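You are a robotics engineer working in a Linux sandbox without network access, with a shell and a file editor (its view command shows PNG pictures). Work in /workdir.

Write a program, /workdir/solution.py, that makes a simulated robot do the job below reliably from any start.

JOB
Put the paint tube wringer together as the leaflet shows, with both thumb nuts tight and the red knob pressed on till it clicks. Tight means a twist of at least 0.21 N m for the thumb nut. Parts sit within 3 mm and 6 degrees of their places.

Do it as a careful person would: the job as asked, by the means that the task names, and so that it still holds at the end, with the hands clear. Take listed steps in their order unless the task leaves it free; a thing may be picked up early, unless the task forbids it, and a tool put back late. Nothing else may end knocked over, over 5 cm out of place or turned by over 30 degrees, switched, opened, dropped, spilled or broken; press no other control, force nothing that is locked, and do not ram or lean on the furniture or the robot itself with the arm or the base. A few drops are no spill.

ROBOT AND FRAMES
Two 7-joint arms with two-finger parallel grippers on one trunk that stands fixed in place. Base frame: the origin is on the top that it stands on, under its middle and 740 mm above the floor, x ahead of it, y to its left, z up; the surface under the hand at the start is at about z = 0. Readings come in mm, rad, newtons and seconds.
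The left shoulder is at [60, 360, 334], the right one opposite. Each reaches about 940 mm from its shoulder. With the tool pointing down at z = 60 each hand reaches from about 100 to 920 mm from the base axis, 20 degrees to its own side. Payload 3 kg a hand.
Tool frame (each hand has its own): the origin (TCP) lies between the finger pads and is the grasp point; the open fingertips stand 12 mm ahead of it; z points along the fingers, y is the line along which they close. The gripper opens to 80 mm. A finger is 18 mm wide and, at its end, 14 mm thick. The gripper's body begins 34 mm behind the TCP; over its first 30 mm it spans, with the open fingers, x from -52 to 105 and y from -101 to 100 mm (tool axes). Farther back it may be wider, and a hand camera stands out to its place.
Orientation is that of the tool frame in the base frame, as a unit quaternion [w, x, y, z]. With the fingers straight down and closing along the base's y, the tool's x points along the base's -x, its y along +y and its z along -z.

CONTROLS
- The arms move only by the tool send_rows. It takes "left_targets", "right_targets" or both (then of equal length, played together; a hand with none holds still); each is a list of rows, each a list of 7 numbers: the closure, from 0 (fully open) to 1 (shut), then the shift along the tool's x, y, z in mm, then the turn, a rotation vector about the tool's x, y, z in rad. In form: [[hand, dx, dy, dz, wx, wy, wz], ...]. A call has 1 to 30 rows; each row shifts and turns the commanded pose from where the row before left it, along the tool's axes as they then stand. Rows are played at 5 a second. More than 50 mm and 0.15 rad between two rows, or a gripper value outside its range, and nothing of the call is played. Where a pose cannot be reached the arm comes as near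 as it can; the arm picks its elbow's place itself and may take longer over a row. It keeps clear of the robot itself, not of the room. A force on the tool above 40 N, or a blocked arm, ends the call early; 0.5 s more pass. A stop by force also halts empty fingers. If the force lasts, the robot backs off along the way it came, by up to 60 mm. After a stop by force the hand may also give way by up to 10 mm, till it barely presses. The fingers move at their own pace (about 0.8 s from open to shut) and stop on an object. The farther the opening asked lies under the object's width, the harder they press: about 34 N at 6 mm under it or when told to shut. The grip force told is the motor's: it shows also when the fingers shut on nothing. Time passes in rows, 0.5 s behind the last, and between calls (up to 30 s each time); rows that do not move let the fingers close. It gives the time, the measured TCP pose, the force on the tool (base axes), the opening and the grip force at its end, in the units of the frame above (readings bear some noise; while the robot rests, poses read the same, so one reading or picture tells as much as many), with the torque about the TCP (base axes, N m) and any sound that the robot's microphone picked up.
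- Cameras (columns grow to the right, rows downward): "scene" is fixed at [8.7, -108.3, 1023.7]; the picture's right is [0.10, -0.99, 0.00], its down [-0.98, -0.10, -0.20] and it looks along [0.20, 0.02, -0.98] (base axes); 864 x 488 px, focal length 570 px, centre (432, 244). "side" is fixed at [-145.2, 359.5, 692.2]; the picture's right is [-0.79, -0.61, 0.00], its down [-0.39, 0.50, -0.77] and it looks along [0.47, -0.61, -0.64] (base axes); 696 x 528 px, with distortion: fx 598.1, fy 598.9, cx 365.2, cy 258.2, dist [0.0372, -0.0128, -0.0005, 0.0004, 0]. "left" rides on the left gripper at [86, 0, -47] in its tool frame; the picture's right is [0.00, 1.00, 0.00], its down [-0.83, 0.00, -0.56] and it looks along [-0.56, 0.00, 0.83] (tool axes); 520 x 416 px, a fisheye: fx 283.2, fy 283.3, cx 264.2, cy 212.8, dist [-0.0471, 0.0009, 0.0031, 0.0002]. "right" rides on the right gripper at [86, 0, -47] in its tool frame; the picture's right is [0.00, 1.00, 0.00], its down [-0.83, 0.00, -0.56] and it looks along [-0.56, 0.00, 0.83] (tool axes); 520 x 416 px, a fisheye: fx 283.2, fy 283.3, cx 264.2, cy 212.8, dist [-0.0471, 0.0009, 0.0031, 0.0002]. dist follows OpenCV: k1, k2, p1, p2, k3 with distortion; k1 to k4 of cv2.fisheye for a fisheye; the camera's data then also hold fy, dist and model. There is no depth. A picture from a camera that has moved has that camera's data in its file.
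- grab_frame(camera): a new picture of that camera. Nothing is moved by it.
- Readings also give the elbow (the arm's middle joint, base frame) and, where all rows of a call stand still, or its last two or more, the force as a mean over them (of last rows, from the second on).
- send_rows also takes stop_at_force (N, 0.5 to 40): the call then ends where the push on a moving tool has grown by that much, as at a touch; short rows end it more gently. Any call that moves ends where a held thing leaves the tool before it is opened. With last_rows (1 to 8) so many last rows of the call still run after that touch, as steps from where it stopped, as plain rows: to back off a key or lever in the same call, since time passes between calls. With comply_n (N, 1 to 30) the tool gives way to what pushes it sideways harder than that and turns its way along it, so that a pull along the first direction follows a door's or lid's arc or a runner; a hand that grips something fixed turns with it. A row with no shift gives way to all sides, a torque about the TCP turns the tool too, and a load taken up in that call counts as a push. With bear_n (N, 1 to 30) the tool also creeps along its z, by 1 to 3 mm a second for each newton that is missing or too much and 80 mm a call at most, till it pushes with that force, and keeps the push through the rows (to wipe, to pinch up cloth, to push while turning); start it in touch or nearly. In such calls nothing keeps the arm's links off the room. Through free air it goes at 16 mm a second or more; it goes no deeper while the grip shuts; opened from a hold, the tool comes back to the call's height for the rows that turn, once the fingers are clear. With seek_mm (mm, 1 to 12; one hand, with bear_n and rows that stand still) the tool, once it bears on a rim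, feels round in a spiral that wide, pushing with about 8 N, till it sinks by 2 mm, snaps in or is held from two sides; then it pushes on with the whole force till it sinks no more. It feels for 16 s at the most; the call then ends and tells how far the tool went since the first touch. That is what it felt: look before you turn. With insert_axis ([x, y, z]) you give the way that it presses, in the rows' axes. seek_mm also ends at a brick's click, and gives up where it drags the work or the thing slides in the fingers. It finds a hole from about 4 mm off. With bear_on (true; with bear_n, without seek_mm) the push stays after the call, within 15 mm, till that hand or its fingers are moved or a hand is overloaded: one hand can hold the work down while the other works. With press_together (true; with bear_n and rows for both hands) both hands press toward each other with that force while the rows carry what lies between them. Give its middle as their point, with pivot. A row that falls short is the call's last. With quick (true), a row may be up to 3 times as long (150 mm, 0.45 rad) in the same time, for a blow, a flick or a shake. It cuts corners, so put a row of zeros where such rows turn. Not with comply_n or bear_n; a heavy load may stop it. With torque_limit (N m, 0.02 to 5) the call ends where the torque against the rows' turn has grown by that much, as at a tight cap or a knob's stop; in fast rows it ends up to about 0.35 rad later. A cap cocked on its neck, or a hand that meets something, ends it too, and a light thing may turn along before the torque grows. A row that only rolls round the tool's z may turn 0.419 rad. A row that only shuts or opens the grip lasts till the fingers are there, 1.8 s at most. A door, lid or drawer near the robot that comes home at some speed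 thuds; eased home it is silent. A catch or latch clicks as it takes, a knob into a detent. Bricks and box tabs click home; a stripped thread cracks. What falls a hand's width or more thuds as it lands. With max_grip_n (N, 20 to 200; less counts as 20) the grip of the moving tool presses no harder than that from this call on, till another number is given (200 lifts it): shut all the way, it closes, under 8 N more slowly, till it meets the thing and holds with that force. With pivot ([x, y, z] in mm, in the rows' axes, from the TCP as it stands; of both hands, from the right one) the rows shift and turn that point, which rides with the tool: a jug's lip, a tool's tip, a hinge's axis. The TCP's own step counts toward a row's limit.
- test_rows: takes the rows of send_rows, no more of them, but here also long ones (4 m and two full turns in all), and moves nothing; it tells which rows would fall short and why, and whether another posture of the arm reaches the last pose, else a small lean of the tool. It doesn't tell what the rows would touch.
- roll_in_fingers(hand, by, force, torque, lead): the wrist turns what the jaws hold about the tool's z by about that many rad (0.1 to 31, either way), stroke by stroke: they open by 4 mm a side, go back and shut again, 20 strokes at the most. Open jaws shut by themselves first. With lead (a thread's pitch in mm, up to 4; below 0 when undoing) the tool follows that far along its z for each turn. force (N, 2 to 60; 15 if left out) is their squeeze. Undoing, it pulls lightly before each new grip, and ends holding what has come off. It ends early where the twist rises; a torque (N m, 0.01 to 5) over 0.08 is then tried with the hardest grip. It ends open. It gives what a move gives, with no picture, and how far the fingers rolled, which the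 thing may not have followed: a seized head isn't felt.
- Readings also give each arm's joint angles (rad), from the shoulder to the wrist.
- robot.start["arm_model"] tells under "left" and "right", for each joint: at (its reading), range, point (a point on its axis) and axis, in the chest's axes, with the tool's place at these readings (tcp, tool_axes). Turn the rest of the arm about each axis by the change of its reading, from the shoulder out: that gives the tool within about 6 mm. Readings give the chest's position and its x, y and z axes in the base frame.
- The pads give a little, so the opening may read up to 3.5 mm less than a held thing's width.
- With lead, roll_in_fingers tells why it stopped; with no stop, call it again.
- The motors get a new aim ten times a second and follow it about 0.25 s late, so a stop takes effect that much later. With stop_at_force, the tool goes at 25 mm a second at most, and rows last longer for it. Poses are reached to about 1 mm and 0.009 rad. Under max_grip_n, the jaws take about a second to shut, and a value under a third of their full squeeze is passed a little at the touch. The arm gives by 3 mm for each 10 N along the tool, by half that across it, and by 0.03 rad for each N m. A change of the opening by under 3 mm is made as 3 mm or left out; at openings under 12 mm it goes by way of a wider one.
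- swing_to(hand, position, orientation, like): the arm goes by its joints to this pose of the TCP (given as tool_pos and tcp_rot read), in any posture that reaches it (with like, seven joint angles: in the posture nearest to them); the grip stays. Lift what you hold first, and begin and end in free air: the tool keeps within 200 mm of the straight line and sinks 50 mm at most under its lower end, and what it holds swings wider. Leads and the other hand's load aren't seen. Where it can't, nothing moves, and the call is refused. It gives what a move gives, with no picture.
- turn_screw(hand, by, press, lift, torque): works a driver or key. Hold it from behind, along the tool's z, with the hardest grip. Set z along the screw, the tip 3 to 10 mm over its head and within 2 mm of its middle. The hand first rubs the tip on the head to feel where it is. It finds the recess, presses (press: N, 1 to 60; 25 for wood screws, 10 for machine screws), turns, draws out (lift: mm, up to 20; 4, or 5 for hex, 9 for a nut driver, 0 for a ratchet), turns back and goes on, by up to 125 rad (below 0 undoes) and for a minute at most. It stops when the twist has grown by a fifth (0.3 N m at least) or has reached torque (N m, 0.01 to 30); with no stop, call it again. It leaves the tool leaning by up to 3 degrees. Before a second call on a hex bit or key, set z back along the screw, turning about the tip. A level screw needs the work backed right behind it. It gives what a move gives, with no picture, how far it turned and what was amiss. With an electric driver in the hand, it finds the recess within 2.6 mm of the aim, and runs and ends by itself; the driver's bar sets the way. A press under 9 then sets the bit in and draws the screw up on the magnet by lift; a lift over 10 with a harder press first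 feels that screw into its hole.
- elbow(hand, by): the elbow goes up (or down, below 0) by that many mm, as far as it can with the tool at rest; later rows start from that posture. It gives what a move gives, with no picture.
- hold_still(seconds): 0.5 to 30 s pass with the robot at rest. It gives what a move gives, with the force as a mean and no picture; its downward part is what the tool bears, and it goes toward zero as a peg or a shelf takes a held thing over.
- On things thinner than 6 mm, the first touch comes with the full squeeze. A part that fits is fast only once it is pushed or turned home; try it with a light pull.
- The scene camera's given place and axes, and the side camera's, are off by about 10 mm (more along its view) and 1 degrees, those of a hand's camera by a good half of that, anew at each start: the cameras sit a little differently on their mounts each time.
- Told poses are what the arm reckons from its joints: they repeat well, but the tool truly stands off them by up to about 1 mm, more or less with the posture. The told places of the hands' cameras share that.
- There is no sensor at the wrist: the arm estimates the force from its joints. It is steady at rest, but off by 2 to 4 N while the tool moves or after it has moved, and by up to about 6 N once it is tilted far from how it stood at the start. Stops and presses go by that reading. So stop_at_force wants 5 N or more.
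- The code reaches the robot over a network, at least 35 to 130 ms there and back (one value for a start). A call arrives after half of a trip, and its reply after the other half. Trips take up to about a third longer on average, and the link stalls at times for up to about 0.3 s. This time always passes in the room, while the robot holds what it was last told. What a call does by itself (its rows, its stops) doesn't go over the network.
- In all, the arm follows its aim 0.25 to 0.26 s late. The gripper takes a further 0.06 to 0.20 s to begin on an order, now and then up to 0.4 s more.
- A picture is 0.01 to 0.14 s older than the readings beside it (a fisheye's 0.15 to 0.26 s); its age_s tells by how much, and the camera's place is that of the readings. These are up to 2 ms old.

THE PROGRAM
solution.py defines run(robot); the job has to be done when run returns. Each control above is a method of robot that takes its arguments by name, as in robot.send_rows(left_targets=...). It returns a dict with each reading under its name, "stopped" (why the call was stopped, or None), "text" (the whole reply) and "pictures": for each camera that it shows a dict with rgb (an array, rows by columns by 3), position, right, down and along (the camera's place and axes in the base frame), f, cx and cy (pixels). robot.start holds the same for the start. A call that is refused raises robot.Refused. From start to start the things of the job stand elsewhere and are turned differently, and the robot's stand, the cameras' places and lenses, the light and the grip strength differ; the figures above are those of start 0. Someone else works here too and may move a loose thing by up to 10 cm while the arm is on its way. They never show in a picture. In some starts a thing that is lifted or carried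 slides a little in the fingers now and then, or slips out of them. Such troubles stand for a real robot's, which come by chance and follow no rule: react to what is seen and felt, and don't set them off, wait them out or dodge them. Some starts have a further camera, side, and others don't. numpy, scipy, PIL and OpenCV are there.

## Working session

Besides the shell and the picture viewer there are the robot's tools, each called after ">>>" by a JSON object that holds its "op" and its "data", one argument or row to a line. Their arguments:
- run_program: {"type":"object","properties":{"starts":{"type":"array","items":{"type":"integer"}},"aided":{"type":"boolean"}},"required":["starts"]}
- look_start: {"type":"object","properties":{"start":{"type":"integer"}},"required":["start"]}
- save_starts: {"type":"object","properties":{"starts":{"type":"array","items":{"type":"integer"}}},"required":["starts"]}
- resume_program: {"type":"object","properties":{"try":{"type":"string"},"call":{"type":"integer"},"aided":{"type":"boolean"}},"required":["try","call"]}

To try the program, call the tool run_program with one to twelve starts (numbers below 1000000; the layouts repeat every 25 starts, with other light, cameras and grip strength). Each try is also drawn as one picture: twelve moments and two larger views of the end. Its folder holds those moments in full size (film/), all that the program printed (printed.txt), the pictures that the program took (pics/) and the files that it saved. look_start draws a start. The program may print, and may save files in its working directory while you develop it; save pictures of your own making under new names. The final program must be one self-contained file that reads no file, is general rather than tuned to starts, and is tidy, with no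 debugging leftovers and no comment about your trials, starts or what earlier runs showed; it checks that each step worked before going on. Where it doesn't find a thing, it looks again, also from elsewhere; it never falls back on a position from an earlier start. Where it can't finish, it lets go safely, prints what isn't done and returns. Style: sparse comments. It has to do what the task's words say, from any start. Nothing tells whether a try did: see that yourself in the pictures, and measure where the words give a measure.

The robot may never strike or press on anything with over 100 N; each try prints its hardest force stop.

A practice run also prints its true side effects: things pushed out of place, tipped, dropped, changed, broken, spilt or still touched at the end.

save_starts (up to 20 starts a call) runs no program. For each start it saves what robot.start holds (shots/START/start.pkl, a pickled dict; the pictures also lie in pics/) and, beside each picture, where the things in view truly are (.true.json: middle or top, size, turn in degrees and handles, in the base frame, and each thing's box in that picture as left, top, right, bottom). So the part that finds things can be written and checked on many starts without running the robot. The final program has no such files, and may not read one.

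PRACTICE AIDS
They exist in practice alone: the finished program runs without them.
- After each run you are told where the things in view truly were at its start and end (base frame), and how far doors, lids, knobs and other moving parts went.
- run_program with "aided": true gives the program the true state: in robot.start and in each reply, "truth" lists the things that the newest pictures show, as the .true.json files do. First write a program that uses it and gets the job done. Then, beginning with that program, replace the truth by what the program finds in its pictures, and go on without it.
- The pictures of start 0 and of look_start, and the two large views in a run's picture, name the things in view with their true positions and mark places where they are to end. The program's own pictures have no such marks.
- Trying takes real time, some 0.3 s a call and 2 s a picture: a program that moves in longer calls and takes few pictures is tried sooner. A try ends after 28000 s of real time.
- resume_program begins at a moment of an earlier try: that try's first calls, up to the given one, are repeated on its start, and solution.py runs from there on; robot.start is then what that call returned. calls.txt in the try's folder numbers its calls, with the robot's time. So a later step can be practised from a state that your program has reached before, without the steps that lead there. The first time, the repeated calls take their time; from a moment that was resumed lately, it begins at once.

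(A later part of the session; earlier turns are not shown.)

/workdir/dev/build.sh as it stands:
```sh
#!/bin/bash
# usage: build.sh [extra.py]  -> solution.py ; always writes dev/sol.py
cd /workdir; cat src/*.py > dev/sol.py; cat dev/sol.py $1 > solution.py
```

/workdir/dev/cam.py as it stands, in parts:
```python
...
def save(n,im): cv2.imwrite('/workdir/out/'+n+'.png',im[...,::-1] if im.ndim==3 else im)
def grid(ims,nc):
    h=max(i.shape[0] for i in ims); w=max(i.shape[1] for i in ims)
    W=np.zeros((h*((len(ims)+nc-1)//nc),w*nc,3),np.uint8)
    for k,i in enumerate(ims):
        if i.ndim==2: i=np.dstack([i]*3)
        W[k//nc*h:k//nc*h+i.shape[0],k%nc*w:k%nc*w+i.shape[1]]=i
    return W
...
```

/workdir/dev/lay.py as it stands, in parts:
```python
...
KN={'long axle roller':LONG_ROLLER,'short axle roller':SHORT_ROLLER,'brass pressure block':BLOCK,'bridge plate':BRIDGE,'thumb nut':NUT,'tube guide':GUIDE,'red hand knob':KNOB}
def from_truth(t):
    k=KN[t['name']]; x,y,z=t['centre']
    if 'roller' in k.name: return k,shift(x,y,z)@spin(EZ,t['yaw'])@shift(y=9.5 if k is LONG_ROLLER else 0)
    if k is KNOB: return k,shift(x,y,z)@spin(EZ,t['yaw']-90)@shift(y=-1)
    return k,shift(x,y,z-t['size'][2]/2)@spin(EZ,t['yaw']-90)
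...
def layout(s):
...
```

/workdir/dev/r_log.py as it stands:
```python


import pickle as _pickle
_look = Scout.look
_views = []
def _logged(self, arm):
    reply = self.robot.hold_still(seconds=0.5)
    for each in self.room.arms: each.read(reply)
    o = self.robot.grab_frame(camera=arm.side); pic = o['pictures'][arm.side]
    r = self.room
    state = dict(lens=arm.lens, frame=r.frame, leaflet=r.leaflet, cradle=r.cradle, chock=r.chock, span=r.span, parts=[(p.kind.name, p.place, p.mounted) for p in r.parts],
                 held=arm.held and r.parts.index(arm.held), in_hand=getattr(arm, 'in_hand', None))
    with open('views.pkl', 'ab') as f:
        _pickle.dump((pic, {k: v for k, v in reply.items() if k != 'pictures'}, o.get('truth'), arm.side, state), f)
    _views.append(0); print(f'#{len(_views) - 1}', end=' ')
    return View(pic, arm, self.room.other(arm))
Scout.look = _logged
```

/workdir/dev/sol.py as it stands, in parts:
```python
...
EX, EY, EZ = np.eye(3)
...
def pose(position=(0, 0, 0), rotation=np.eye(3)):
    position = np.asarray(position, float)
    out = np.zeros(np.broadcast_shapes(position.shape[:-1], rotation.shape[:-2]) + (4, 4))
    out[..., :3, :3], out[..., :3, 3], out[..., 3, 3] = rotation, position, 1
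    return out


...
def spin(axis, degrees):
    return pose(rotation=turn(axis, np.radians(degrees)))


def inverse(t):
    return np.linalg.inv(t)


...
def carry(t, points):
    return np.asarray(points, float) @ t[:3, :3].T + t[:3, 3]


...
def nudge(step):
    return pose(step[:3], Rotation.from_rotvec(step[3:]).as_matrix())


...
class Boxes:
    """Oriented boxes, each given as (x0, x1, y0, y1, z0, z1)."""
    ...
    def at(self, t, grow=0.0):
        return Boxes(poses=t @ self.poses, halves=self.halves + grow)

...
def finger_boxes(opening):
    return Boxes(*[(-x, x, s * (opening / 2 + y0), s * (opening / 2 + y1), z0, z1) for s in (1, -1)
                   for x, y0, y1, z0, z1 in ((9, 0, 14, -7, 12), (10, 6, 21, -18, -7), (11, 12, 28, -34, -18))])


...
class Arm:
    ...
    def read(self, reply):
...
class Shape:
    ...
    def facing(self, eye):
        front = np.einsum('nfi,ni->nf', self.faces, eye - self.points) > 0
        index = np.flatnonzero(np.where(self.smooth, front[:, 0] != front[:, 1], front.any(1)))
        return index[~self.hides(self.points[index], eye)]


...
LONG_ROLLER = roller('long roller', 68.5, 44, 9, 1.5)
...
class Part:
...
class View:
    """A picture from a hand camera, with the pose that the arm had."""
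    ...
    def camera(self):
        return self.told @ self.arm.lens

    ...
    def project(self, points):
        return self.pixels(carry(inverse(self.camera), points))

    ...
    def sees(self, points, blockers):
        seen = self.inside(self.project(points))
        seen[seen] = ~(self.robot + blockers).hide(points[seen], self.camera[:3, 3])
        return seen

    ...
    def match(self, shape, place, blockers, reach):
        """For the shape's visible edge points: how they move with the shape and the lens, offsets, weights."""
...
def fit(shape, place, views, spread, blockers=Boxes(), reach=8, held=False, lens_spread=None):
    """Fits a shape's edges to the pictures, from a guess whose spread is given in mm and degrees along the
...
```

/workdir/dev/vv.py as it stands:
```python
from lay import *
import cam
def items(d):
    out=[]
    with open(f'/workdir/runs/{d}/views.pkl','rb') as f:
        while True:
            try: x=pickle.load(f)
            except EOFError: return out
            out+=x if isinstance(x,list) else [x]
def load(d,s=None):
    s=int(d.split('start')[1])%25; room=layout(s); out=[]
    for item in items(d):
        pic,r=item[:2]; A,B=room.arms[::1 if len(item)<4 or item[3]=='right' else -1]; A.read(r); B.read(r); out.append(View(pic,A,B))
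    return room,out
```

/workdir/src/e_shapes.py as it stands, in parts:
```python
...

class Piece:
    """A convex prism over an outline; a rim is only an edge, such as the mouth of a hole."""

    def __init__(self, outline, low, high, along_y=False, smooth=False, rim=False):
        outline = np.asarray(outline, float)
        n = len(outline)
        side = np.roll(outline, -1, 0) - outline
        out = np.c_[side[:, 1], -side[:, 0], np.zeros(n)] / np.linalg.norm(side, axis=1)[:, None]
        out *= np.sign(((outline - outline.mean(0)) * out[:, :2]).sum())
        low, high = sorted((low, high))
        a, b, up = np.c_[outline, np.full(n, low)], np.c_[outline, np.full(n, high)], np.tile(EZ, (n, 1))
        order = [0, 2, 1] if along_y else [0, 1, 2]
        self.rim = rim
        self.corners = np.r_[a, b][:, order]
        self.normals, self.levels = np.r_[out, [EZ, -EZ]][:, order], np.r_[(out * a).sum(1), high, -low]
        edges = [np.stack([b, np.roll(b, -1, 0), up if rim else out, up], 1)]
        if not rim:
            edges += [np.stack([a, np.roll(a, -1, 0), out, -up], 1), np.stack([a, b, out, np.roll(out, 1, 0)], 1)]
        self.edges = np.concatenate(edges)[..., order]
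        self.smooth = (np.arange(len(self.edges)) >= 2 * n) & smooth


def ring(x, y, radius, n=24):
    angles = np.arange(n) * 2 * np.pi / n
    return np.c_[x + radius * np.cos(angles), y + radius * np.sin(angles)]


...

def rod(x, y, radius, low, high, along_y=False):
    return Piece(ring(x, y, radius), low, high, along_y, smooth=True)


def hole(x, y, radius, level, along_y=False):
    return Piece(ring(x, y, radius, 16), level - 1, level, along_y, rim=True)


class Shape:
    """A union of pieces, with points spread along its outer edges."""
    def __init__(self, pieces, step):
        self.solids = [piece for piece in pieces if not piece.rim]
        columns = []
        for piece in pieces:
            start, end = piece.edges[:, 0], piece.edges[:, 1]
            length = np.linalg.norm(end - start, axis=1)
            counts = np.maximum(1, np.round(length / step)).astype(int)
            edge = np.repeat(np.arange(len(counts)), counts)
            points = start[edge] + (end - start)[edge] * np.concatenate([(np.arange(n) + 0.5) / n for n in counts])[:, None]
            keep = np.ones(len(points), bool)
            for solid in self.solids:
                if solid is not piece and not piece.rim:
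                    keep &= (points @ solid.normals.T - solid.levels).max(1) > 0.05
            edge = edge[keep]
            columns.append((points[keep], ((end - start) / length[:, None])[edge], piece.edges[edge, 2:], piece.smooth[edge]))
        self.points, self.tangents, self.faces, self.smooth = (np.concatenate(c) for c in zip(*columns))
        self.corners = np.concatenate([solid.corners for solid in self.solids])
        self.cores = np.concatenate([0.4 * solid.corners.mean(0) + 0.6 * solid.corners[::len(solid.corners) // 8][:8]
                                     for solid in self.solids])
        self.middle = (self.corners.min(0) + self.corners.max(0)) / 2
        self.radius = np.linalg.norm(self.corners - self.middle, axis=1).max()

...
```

```bash
cd /workdir/dev; cat >> vv.py <<'EOF'
KINDS={k.name:k for k in KN.values()}
def scene(d,i,its=None):
    """room, arm and view as logged at look i"""
    pic,r,truth,side,st=(its or items(d))[i]; room=layout(int(d.split('start')[1])%25)
    A,B=room.arms[::1 if side=='right' else -1]; A.read(r); B.read(r); A.lens=st['lens']
    for k in ('frame','leaflet','cradle','chock','span'): setattr(room,k,st[k])
    room.parts=[]
    for n,p,m in st['parts']: room.parts.append(Part(KINDS[n],p)); room.parts[-1].mounted=m
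    A.held=None if st['held'] is None else room.parts[st['held']]; A.in_hand=st['in_hand']
    room.truth=[from_truth(t) for t in (truth or []) if t['name'] in KN]
    return room,A,View(pic,A,B)
def overlay(v,things,size=600,box=None,gam=.6,blockers=Boxes()):
    pts=[]
    for shape,place in things:
        idx=shape.facing(carry(inverse(place),v.camera[:3,3])); P=carry(place,shape.points[idx]); pts.append(v.project(P[v.sees(P,blockers)]))
    uv=np.concatenate(pts) if pts else np.zeros((0,2))
    if box is None: lo=np.maximum(pts[0].min(0)-20,0).astype(int); hi=np.minimum(pts[0].max(0)+20,[520,416]).astype(int)
    else: lo,hi=np.array(box[:2]),np.array(box[2:])
    k=size/(hi-lo).max(); im=cv2.resize((255*(v.rgb/255.)**gam).astype(np.uint8)[lo[1]:hi[1],lo[0]:hi[0]],None,fx=k,fy=k,interpolation=cv2.INTER_CUBIC)
    for a in uv: cv2.circle(im,tuple(np.round(((a-lo+.5)*k-.5)*16).astype(int)),14,(255,0,255),-1,cv2.LINE_AA,4)
    return im
EOF
cat > v6.py <<'EOF'
from vv import *
d='009_start2'; ims=[]
room,A,v=scene(d,12); p=room.parts[0]; ims.append(overlay(v,[(p.kind.shape,p.place)],800))
room,A,v=scene(d,13); h,s=fit(A.held.kind.shape,A.in_hand,[v],(1.5,1,.4,2,2,2),held=True); ims.append(overlay(v,[(p.kind.shape,v.tool@h)],800)); print(A.in_hand,h,v.tool,sep='\n')
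print([t for t in items(d)[13][2] if 'long' in t['name']])
cam.save('a',cam.grid(ims,2))
EOF
python3 v6.py
```

```text
[[-0.01  1.    0.01 -0.04]
 [ 0.98  0.01 -0.17  0.13]
 [-0.17  0.01 -0.98  5.02]
 [ 0.    0.    0.    1.  ]]
[[ 0.    1.   -0.01 -0.87]
 [ 0.98 -0.   -0.2   0.13]
 [-0.2  -0.01 -0.98  4.77]
 [ 0.    0.    0.    1.  ]]
[[   0.08    0.98   -0.18  148.4 ]
 [   1.     -0.08    0.02 -130.4 ]
 [   0.01   -0.18   -0.98   99.8 ]
 [   0.      0.      0.      1.  ]]
[{'name': 'long axle roller', 'centre': [147.0, -141.0, 94.0], 'size': [24.0, 24.0, 118.0], 'yaw': -7.0, 'tilt': 90, 'foot_top_z': [80.0, 108.0]}]
```

View /workdir/out/a.png

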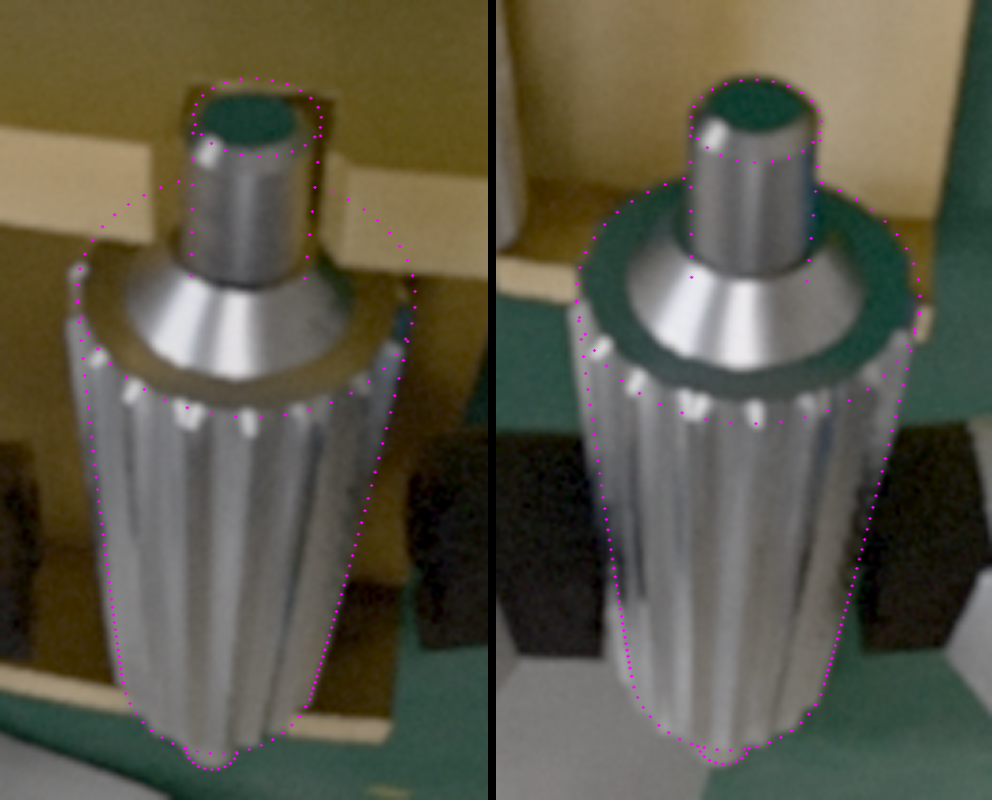

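```bash
cd /workdir; python3 - <<'EOF'
s=open('src/e_shapes.py').read()
a=s.index("class Piece"); b=s.index("        self.edges = np.concatenate(edges)")
s=s[:a]+'''class Piece:
    """A convex prism or cone over an outline; a rim is only an edge, such as the mouth of a hole."""

    def __init__(self, outline, start, end, along_y=False, smooth=False, rim=False, taper=1.0):
        outline = np.asarray(outline, float)
        n, middle = len(outline), outline.mean(0)
        a, b = np.c_[outline, np.full(n, start)], np.c_[middle + taper * (outline - middle), np.full(n, end)]
        out, up = np.cross(np.roll(a, -1, 0) - a, b - a), np.tile(EZ * np.sign(end - start), (n, 1))
        out *= np.sign(((a - a.mean(0)) * out).sum()) / np.linalg.norm(out, axis=1)[:, None]
        order = [0, 2, 1] if along_y else [0, 1, 2]
        self.rim = rim
        self.corners = np.r_[a, b][:, order]
        self.normals = np.r_[out, up[:1], -up[:1]][:, order]
        self.levels = np.r_[(out * a).sum(1), up[0] @ b[0], -up[0] @ a[0]]
        edges = [np.stack([b, np.roll(b, -1, 0), up if rim else out, up], 1)]
        if not rim:
            edges += [np.stack([a, np.roll(a, -1, 0), out, -up], 1), np.stack([a, b, out, np.roll(out, 1, 0)], 1)]
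'''+s[b:]
s=s.replace('''def rod(x, y, radius, low, high, along_y=False):
    return Piece(ring(x, y, radius), low, high, along_y, smooth=True)''','''def rod(x, y, radius, start, end, along_y=False, end_radius=None):
    return Piece(ring(x, y, radius), start, end, along_y, smooth=True, taper=(end_radius or radius) / radius)''')
s=s.replace("keep &= (points @ solid.normals.T - solid.levels).max(1) > 0.05","keep &= (points @ solid.normals.T - solid.levels).max(1) > (-0.05 if piece.round else 0.05)")
s=s.replace("        self.rim = rim\n","        self.rim, self.round = rim, smooth\n")
open('src/e_shapes.py','w').write(s)
EOF
dev/build.sh dev/r_log.py; cd dev; cat > cal.py <<'EOF'
from vv import *
def tune(build,par,cases,steps=(0.4,0.2,0.1),keys=None,verbose=True):
    """cases: [views, place, spread, held, blockers]"""
    def score(par,update=False):
        sh=build(**par); tot=[]
        for c in cases:
            views,place,spread,held,bl=c
            p,_=fit(sh,place,views,spread,bl,reach=3 if not update else 6,held=held)
            if update: c[1]=p
            m=[v.match(sh,v.tool@p if held else p,bl,1.5) for v in views]
            tot.append(np.mean(np.concatenate([w*np.exp(-o**2/.5) for _,o,w in m])))
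        return np.mean(tot)
    for st in steps:
        score(par,True); best=score(par)
        for k in keys or par:
            for sg in (1,-1):
                moved=False
                while True:
                    t=dict(par,**{k:par[k]+sg*st}); s=score(t)
                    if s<=best+1e-4: break
                    par,best,moved=t,s,True
                if moved: break
        if verbose: print(round(best,3),{k:round(v,2) for k,v in par.items()},flush=True)
    return par
EOF
cat > c1.py <<'EOF'
from cal import *
d='009_start2'; its=items(d)
def build(r=12.1,h=35,c=7.8,ce=39,a=4,e=49.5,ch=1.2,L=68.5,**k):
    return Shape([rod(0,0,r,-h,h,True)]+[p for s,end in ((1,e),(-1,L)) for p in (rod(0,0,c,s*h,s*ce,True,a),rod(0,0,a,s*ce,s*(end-ch),True),rod(0,0,a,s*(end-ch),s*end,True,a-ch))],1.5)
cases=[]
room,A,v=scene(d,13,its); cases.append([[v],A.in_hand@spin(EZ,-2),(1.5,1,.4,3,3,3),True,Boxes()])
vs=[scene(d,i,its)[2] for i in (10,11,12)]; room,A,v=scene(d,12,its); cases.append([vs,room.parts[0].place,(1,1,1,.3,.3,2),False,Boxes()])
r5=layout(5); R,L=r5.arms; R.lens=nudge(np.array([-0.04,2.75,4.28,-.0033,-.0007,.0009])); vs=[]
CAM=pose([86,0,-47],np.array([[0,1,0],[-0.8266,0,-0.5628],[-0.5628,0,0.8266]]).T)
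for i in range(7):
    c=pickle.load(open(f'/workdir/runs/004_start5/roll{i}.pkl','rb'))[0]
    R.tool=pose(c['position'],np.array([c['right'],c['down'],c['along']]).T)@inverse(CAM); vs.append(View(c,R,L)); vs[-1].robot=finger_boxes(80).at(R.tool)
p=[p for p in r5.parts if p.kind is LONG_ROLLER][0].place
for v in vs: cases.append([[v],p,(2,2,.7,.3,.3,2),False,Boxes()])
par=tune(build,dict(r=12.1,h=35,c=7.8,ce=39,a=4,e=49.5,ch=1.2,L=68.5),cases)
sh=build(**par); print(cases[0][1])
cam.save('a',cam.grid([overlay(c[0][-1],[(sh,c[0][-1].tool@c[1] if c[3] else c[1])],500) for c in cases[:8]],4))
EOF
OMP_NUM_THREADS=1 python3 c1.py
```

```text
0.519 {'r': 11.7, 'h': 34.6, 'c': 8.2, 'ce': 39.4, 'a': 4, 'e': 49.5, 'ch': 1.2, 'L': 68.1}
0.534 {'r': 11.7, 'h': 34.8, 'c': 8.4, 'ce': 39.4, 'a': 3.8, 'e': 49.5, 'ch': 1.0, 'L': 67.9}
0.535 {'r': 11.7, 'h': 34.9, 'c': 8.4, 'ce': 39.4, 'a': 3.8, 'e': 49.5, 'ch': 1.0, 'L': 67.9}
[[ 0.    1.    0.01 -1.52]
 [ 0.98 -0.   -0.19  0.16]
 [-0.19  0.01 -0.98  5.62]
 [ 0.    0.    0.    1.  ]]
```

View /workdir/out/a.png

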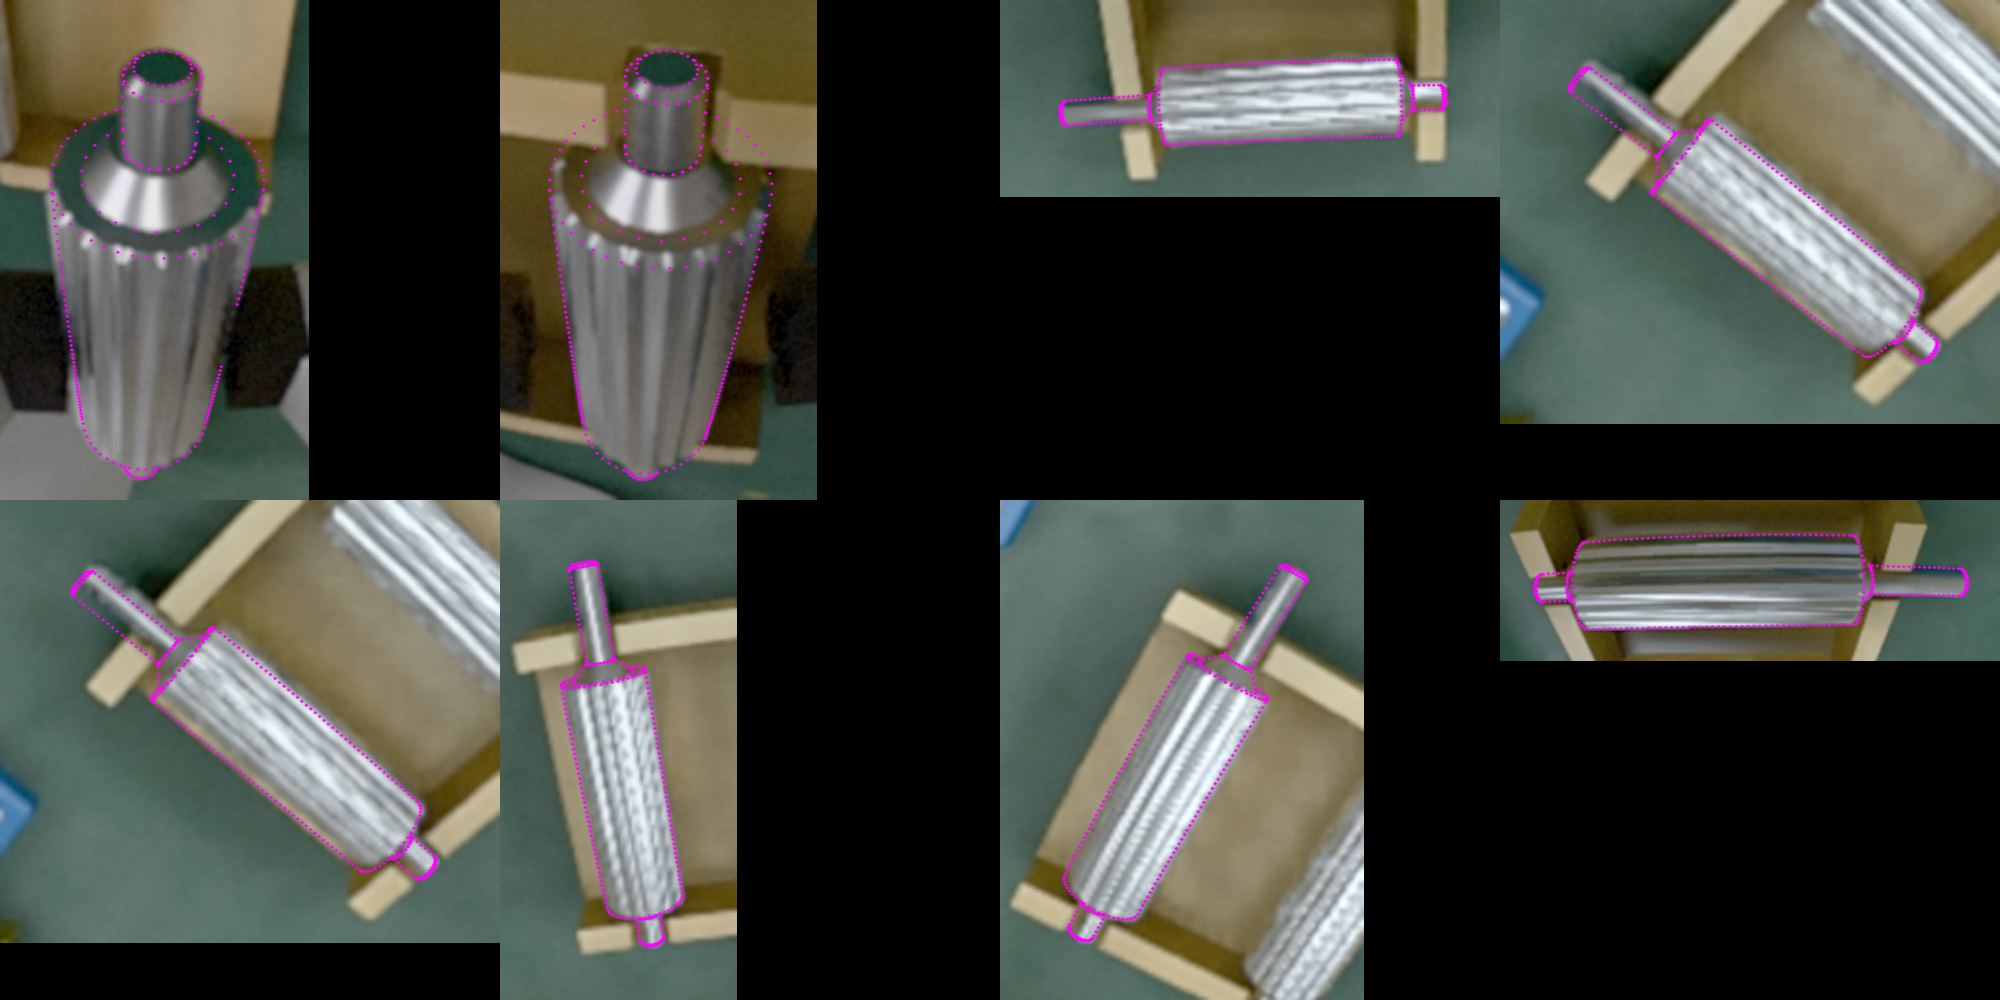

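```bash
cd /workdir; ls; ls src dev runs; wc -l src/*.py; cat dev/build.sh
```

```text
dev
out
pics
runs
shots
solution.py
src
start0
dev:
__pycache__
build.sh
c1.py
cal.py
cam.py
f1.py
f2.py
fit0.py
fr.py
frame5.pkl
kin0.py
lay.py
list.py
p1.py
p2.py
p3.py
p4.py
p5.py
p6.py
r_log.py
r_probe.py
r_survey.py
self.pkl
sol.py
t1.py
v0.py
v1.py
v2.py
v3.py
v4.py
v5.py
v6.py
vv.py
x0.py

runs:
003_start0
004_start5
005_start5
006_start5
007_start5
008_start21
008_start7
009_start2

src:
a_math.py
b_kin.py
c_room.py
d_arm.py
e_shapes.py
f_kinds.py
g_view.py
g_wfind.py
h_plan.py
i_survey.py
j_job.py
   84 src/a_math.py
  108 src/b_kin.py
  168 src/c_room.py
   83 src/d_arm.py
  103 src/e_shapes.py
  101 src/f_kinds.py
  122 src/g_view.py
   86 src/g_wfind.py
  120 src/h_plan.py
  160 src/i_survey.py
  127 src/j_job.py
 1262 total
#!/bin/bash
# usage: build.sh [extra.py]  -> solution.py ; always writes dev/sol.py
cd /workdir; cat src/*.py > dev/sol.py; cat dev/sol.py $1 > solution.py
```

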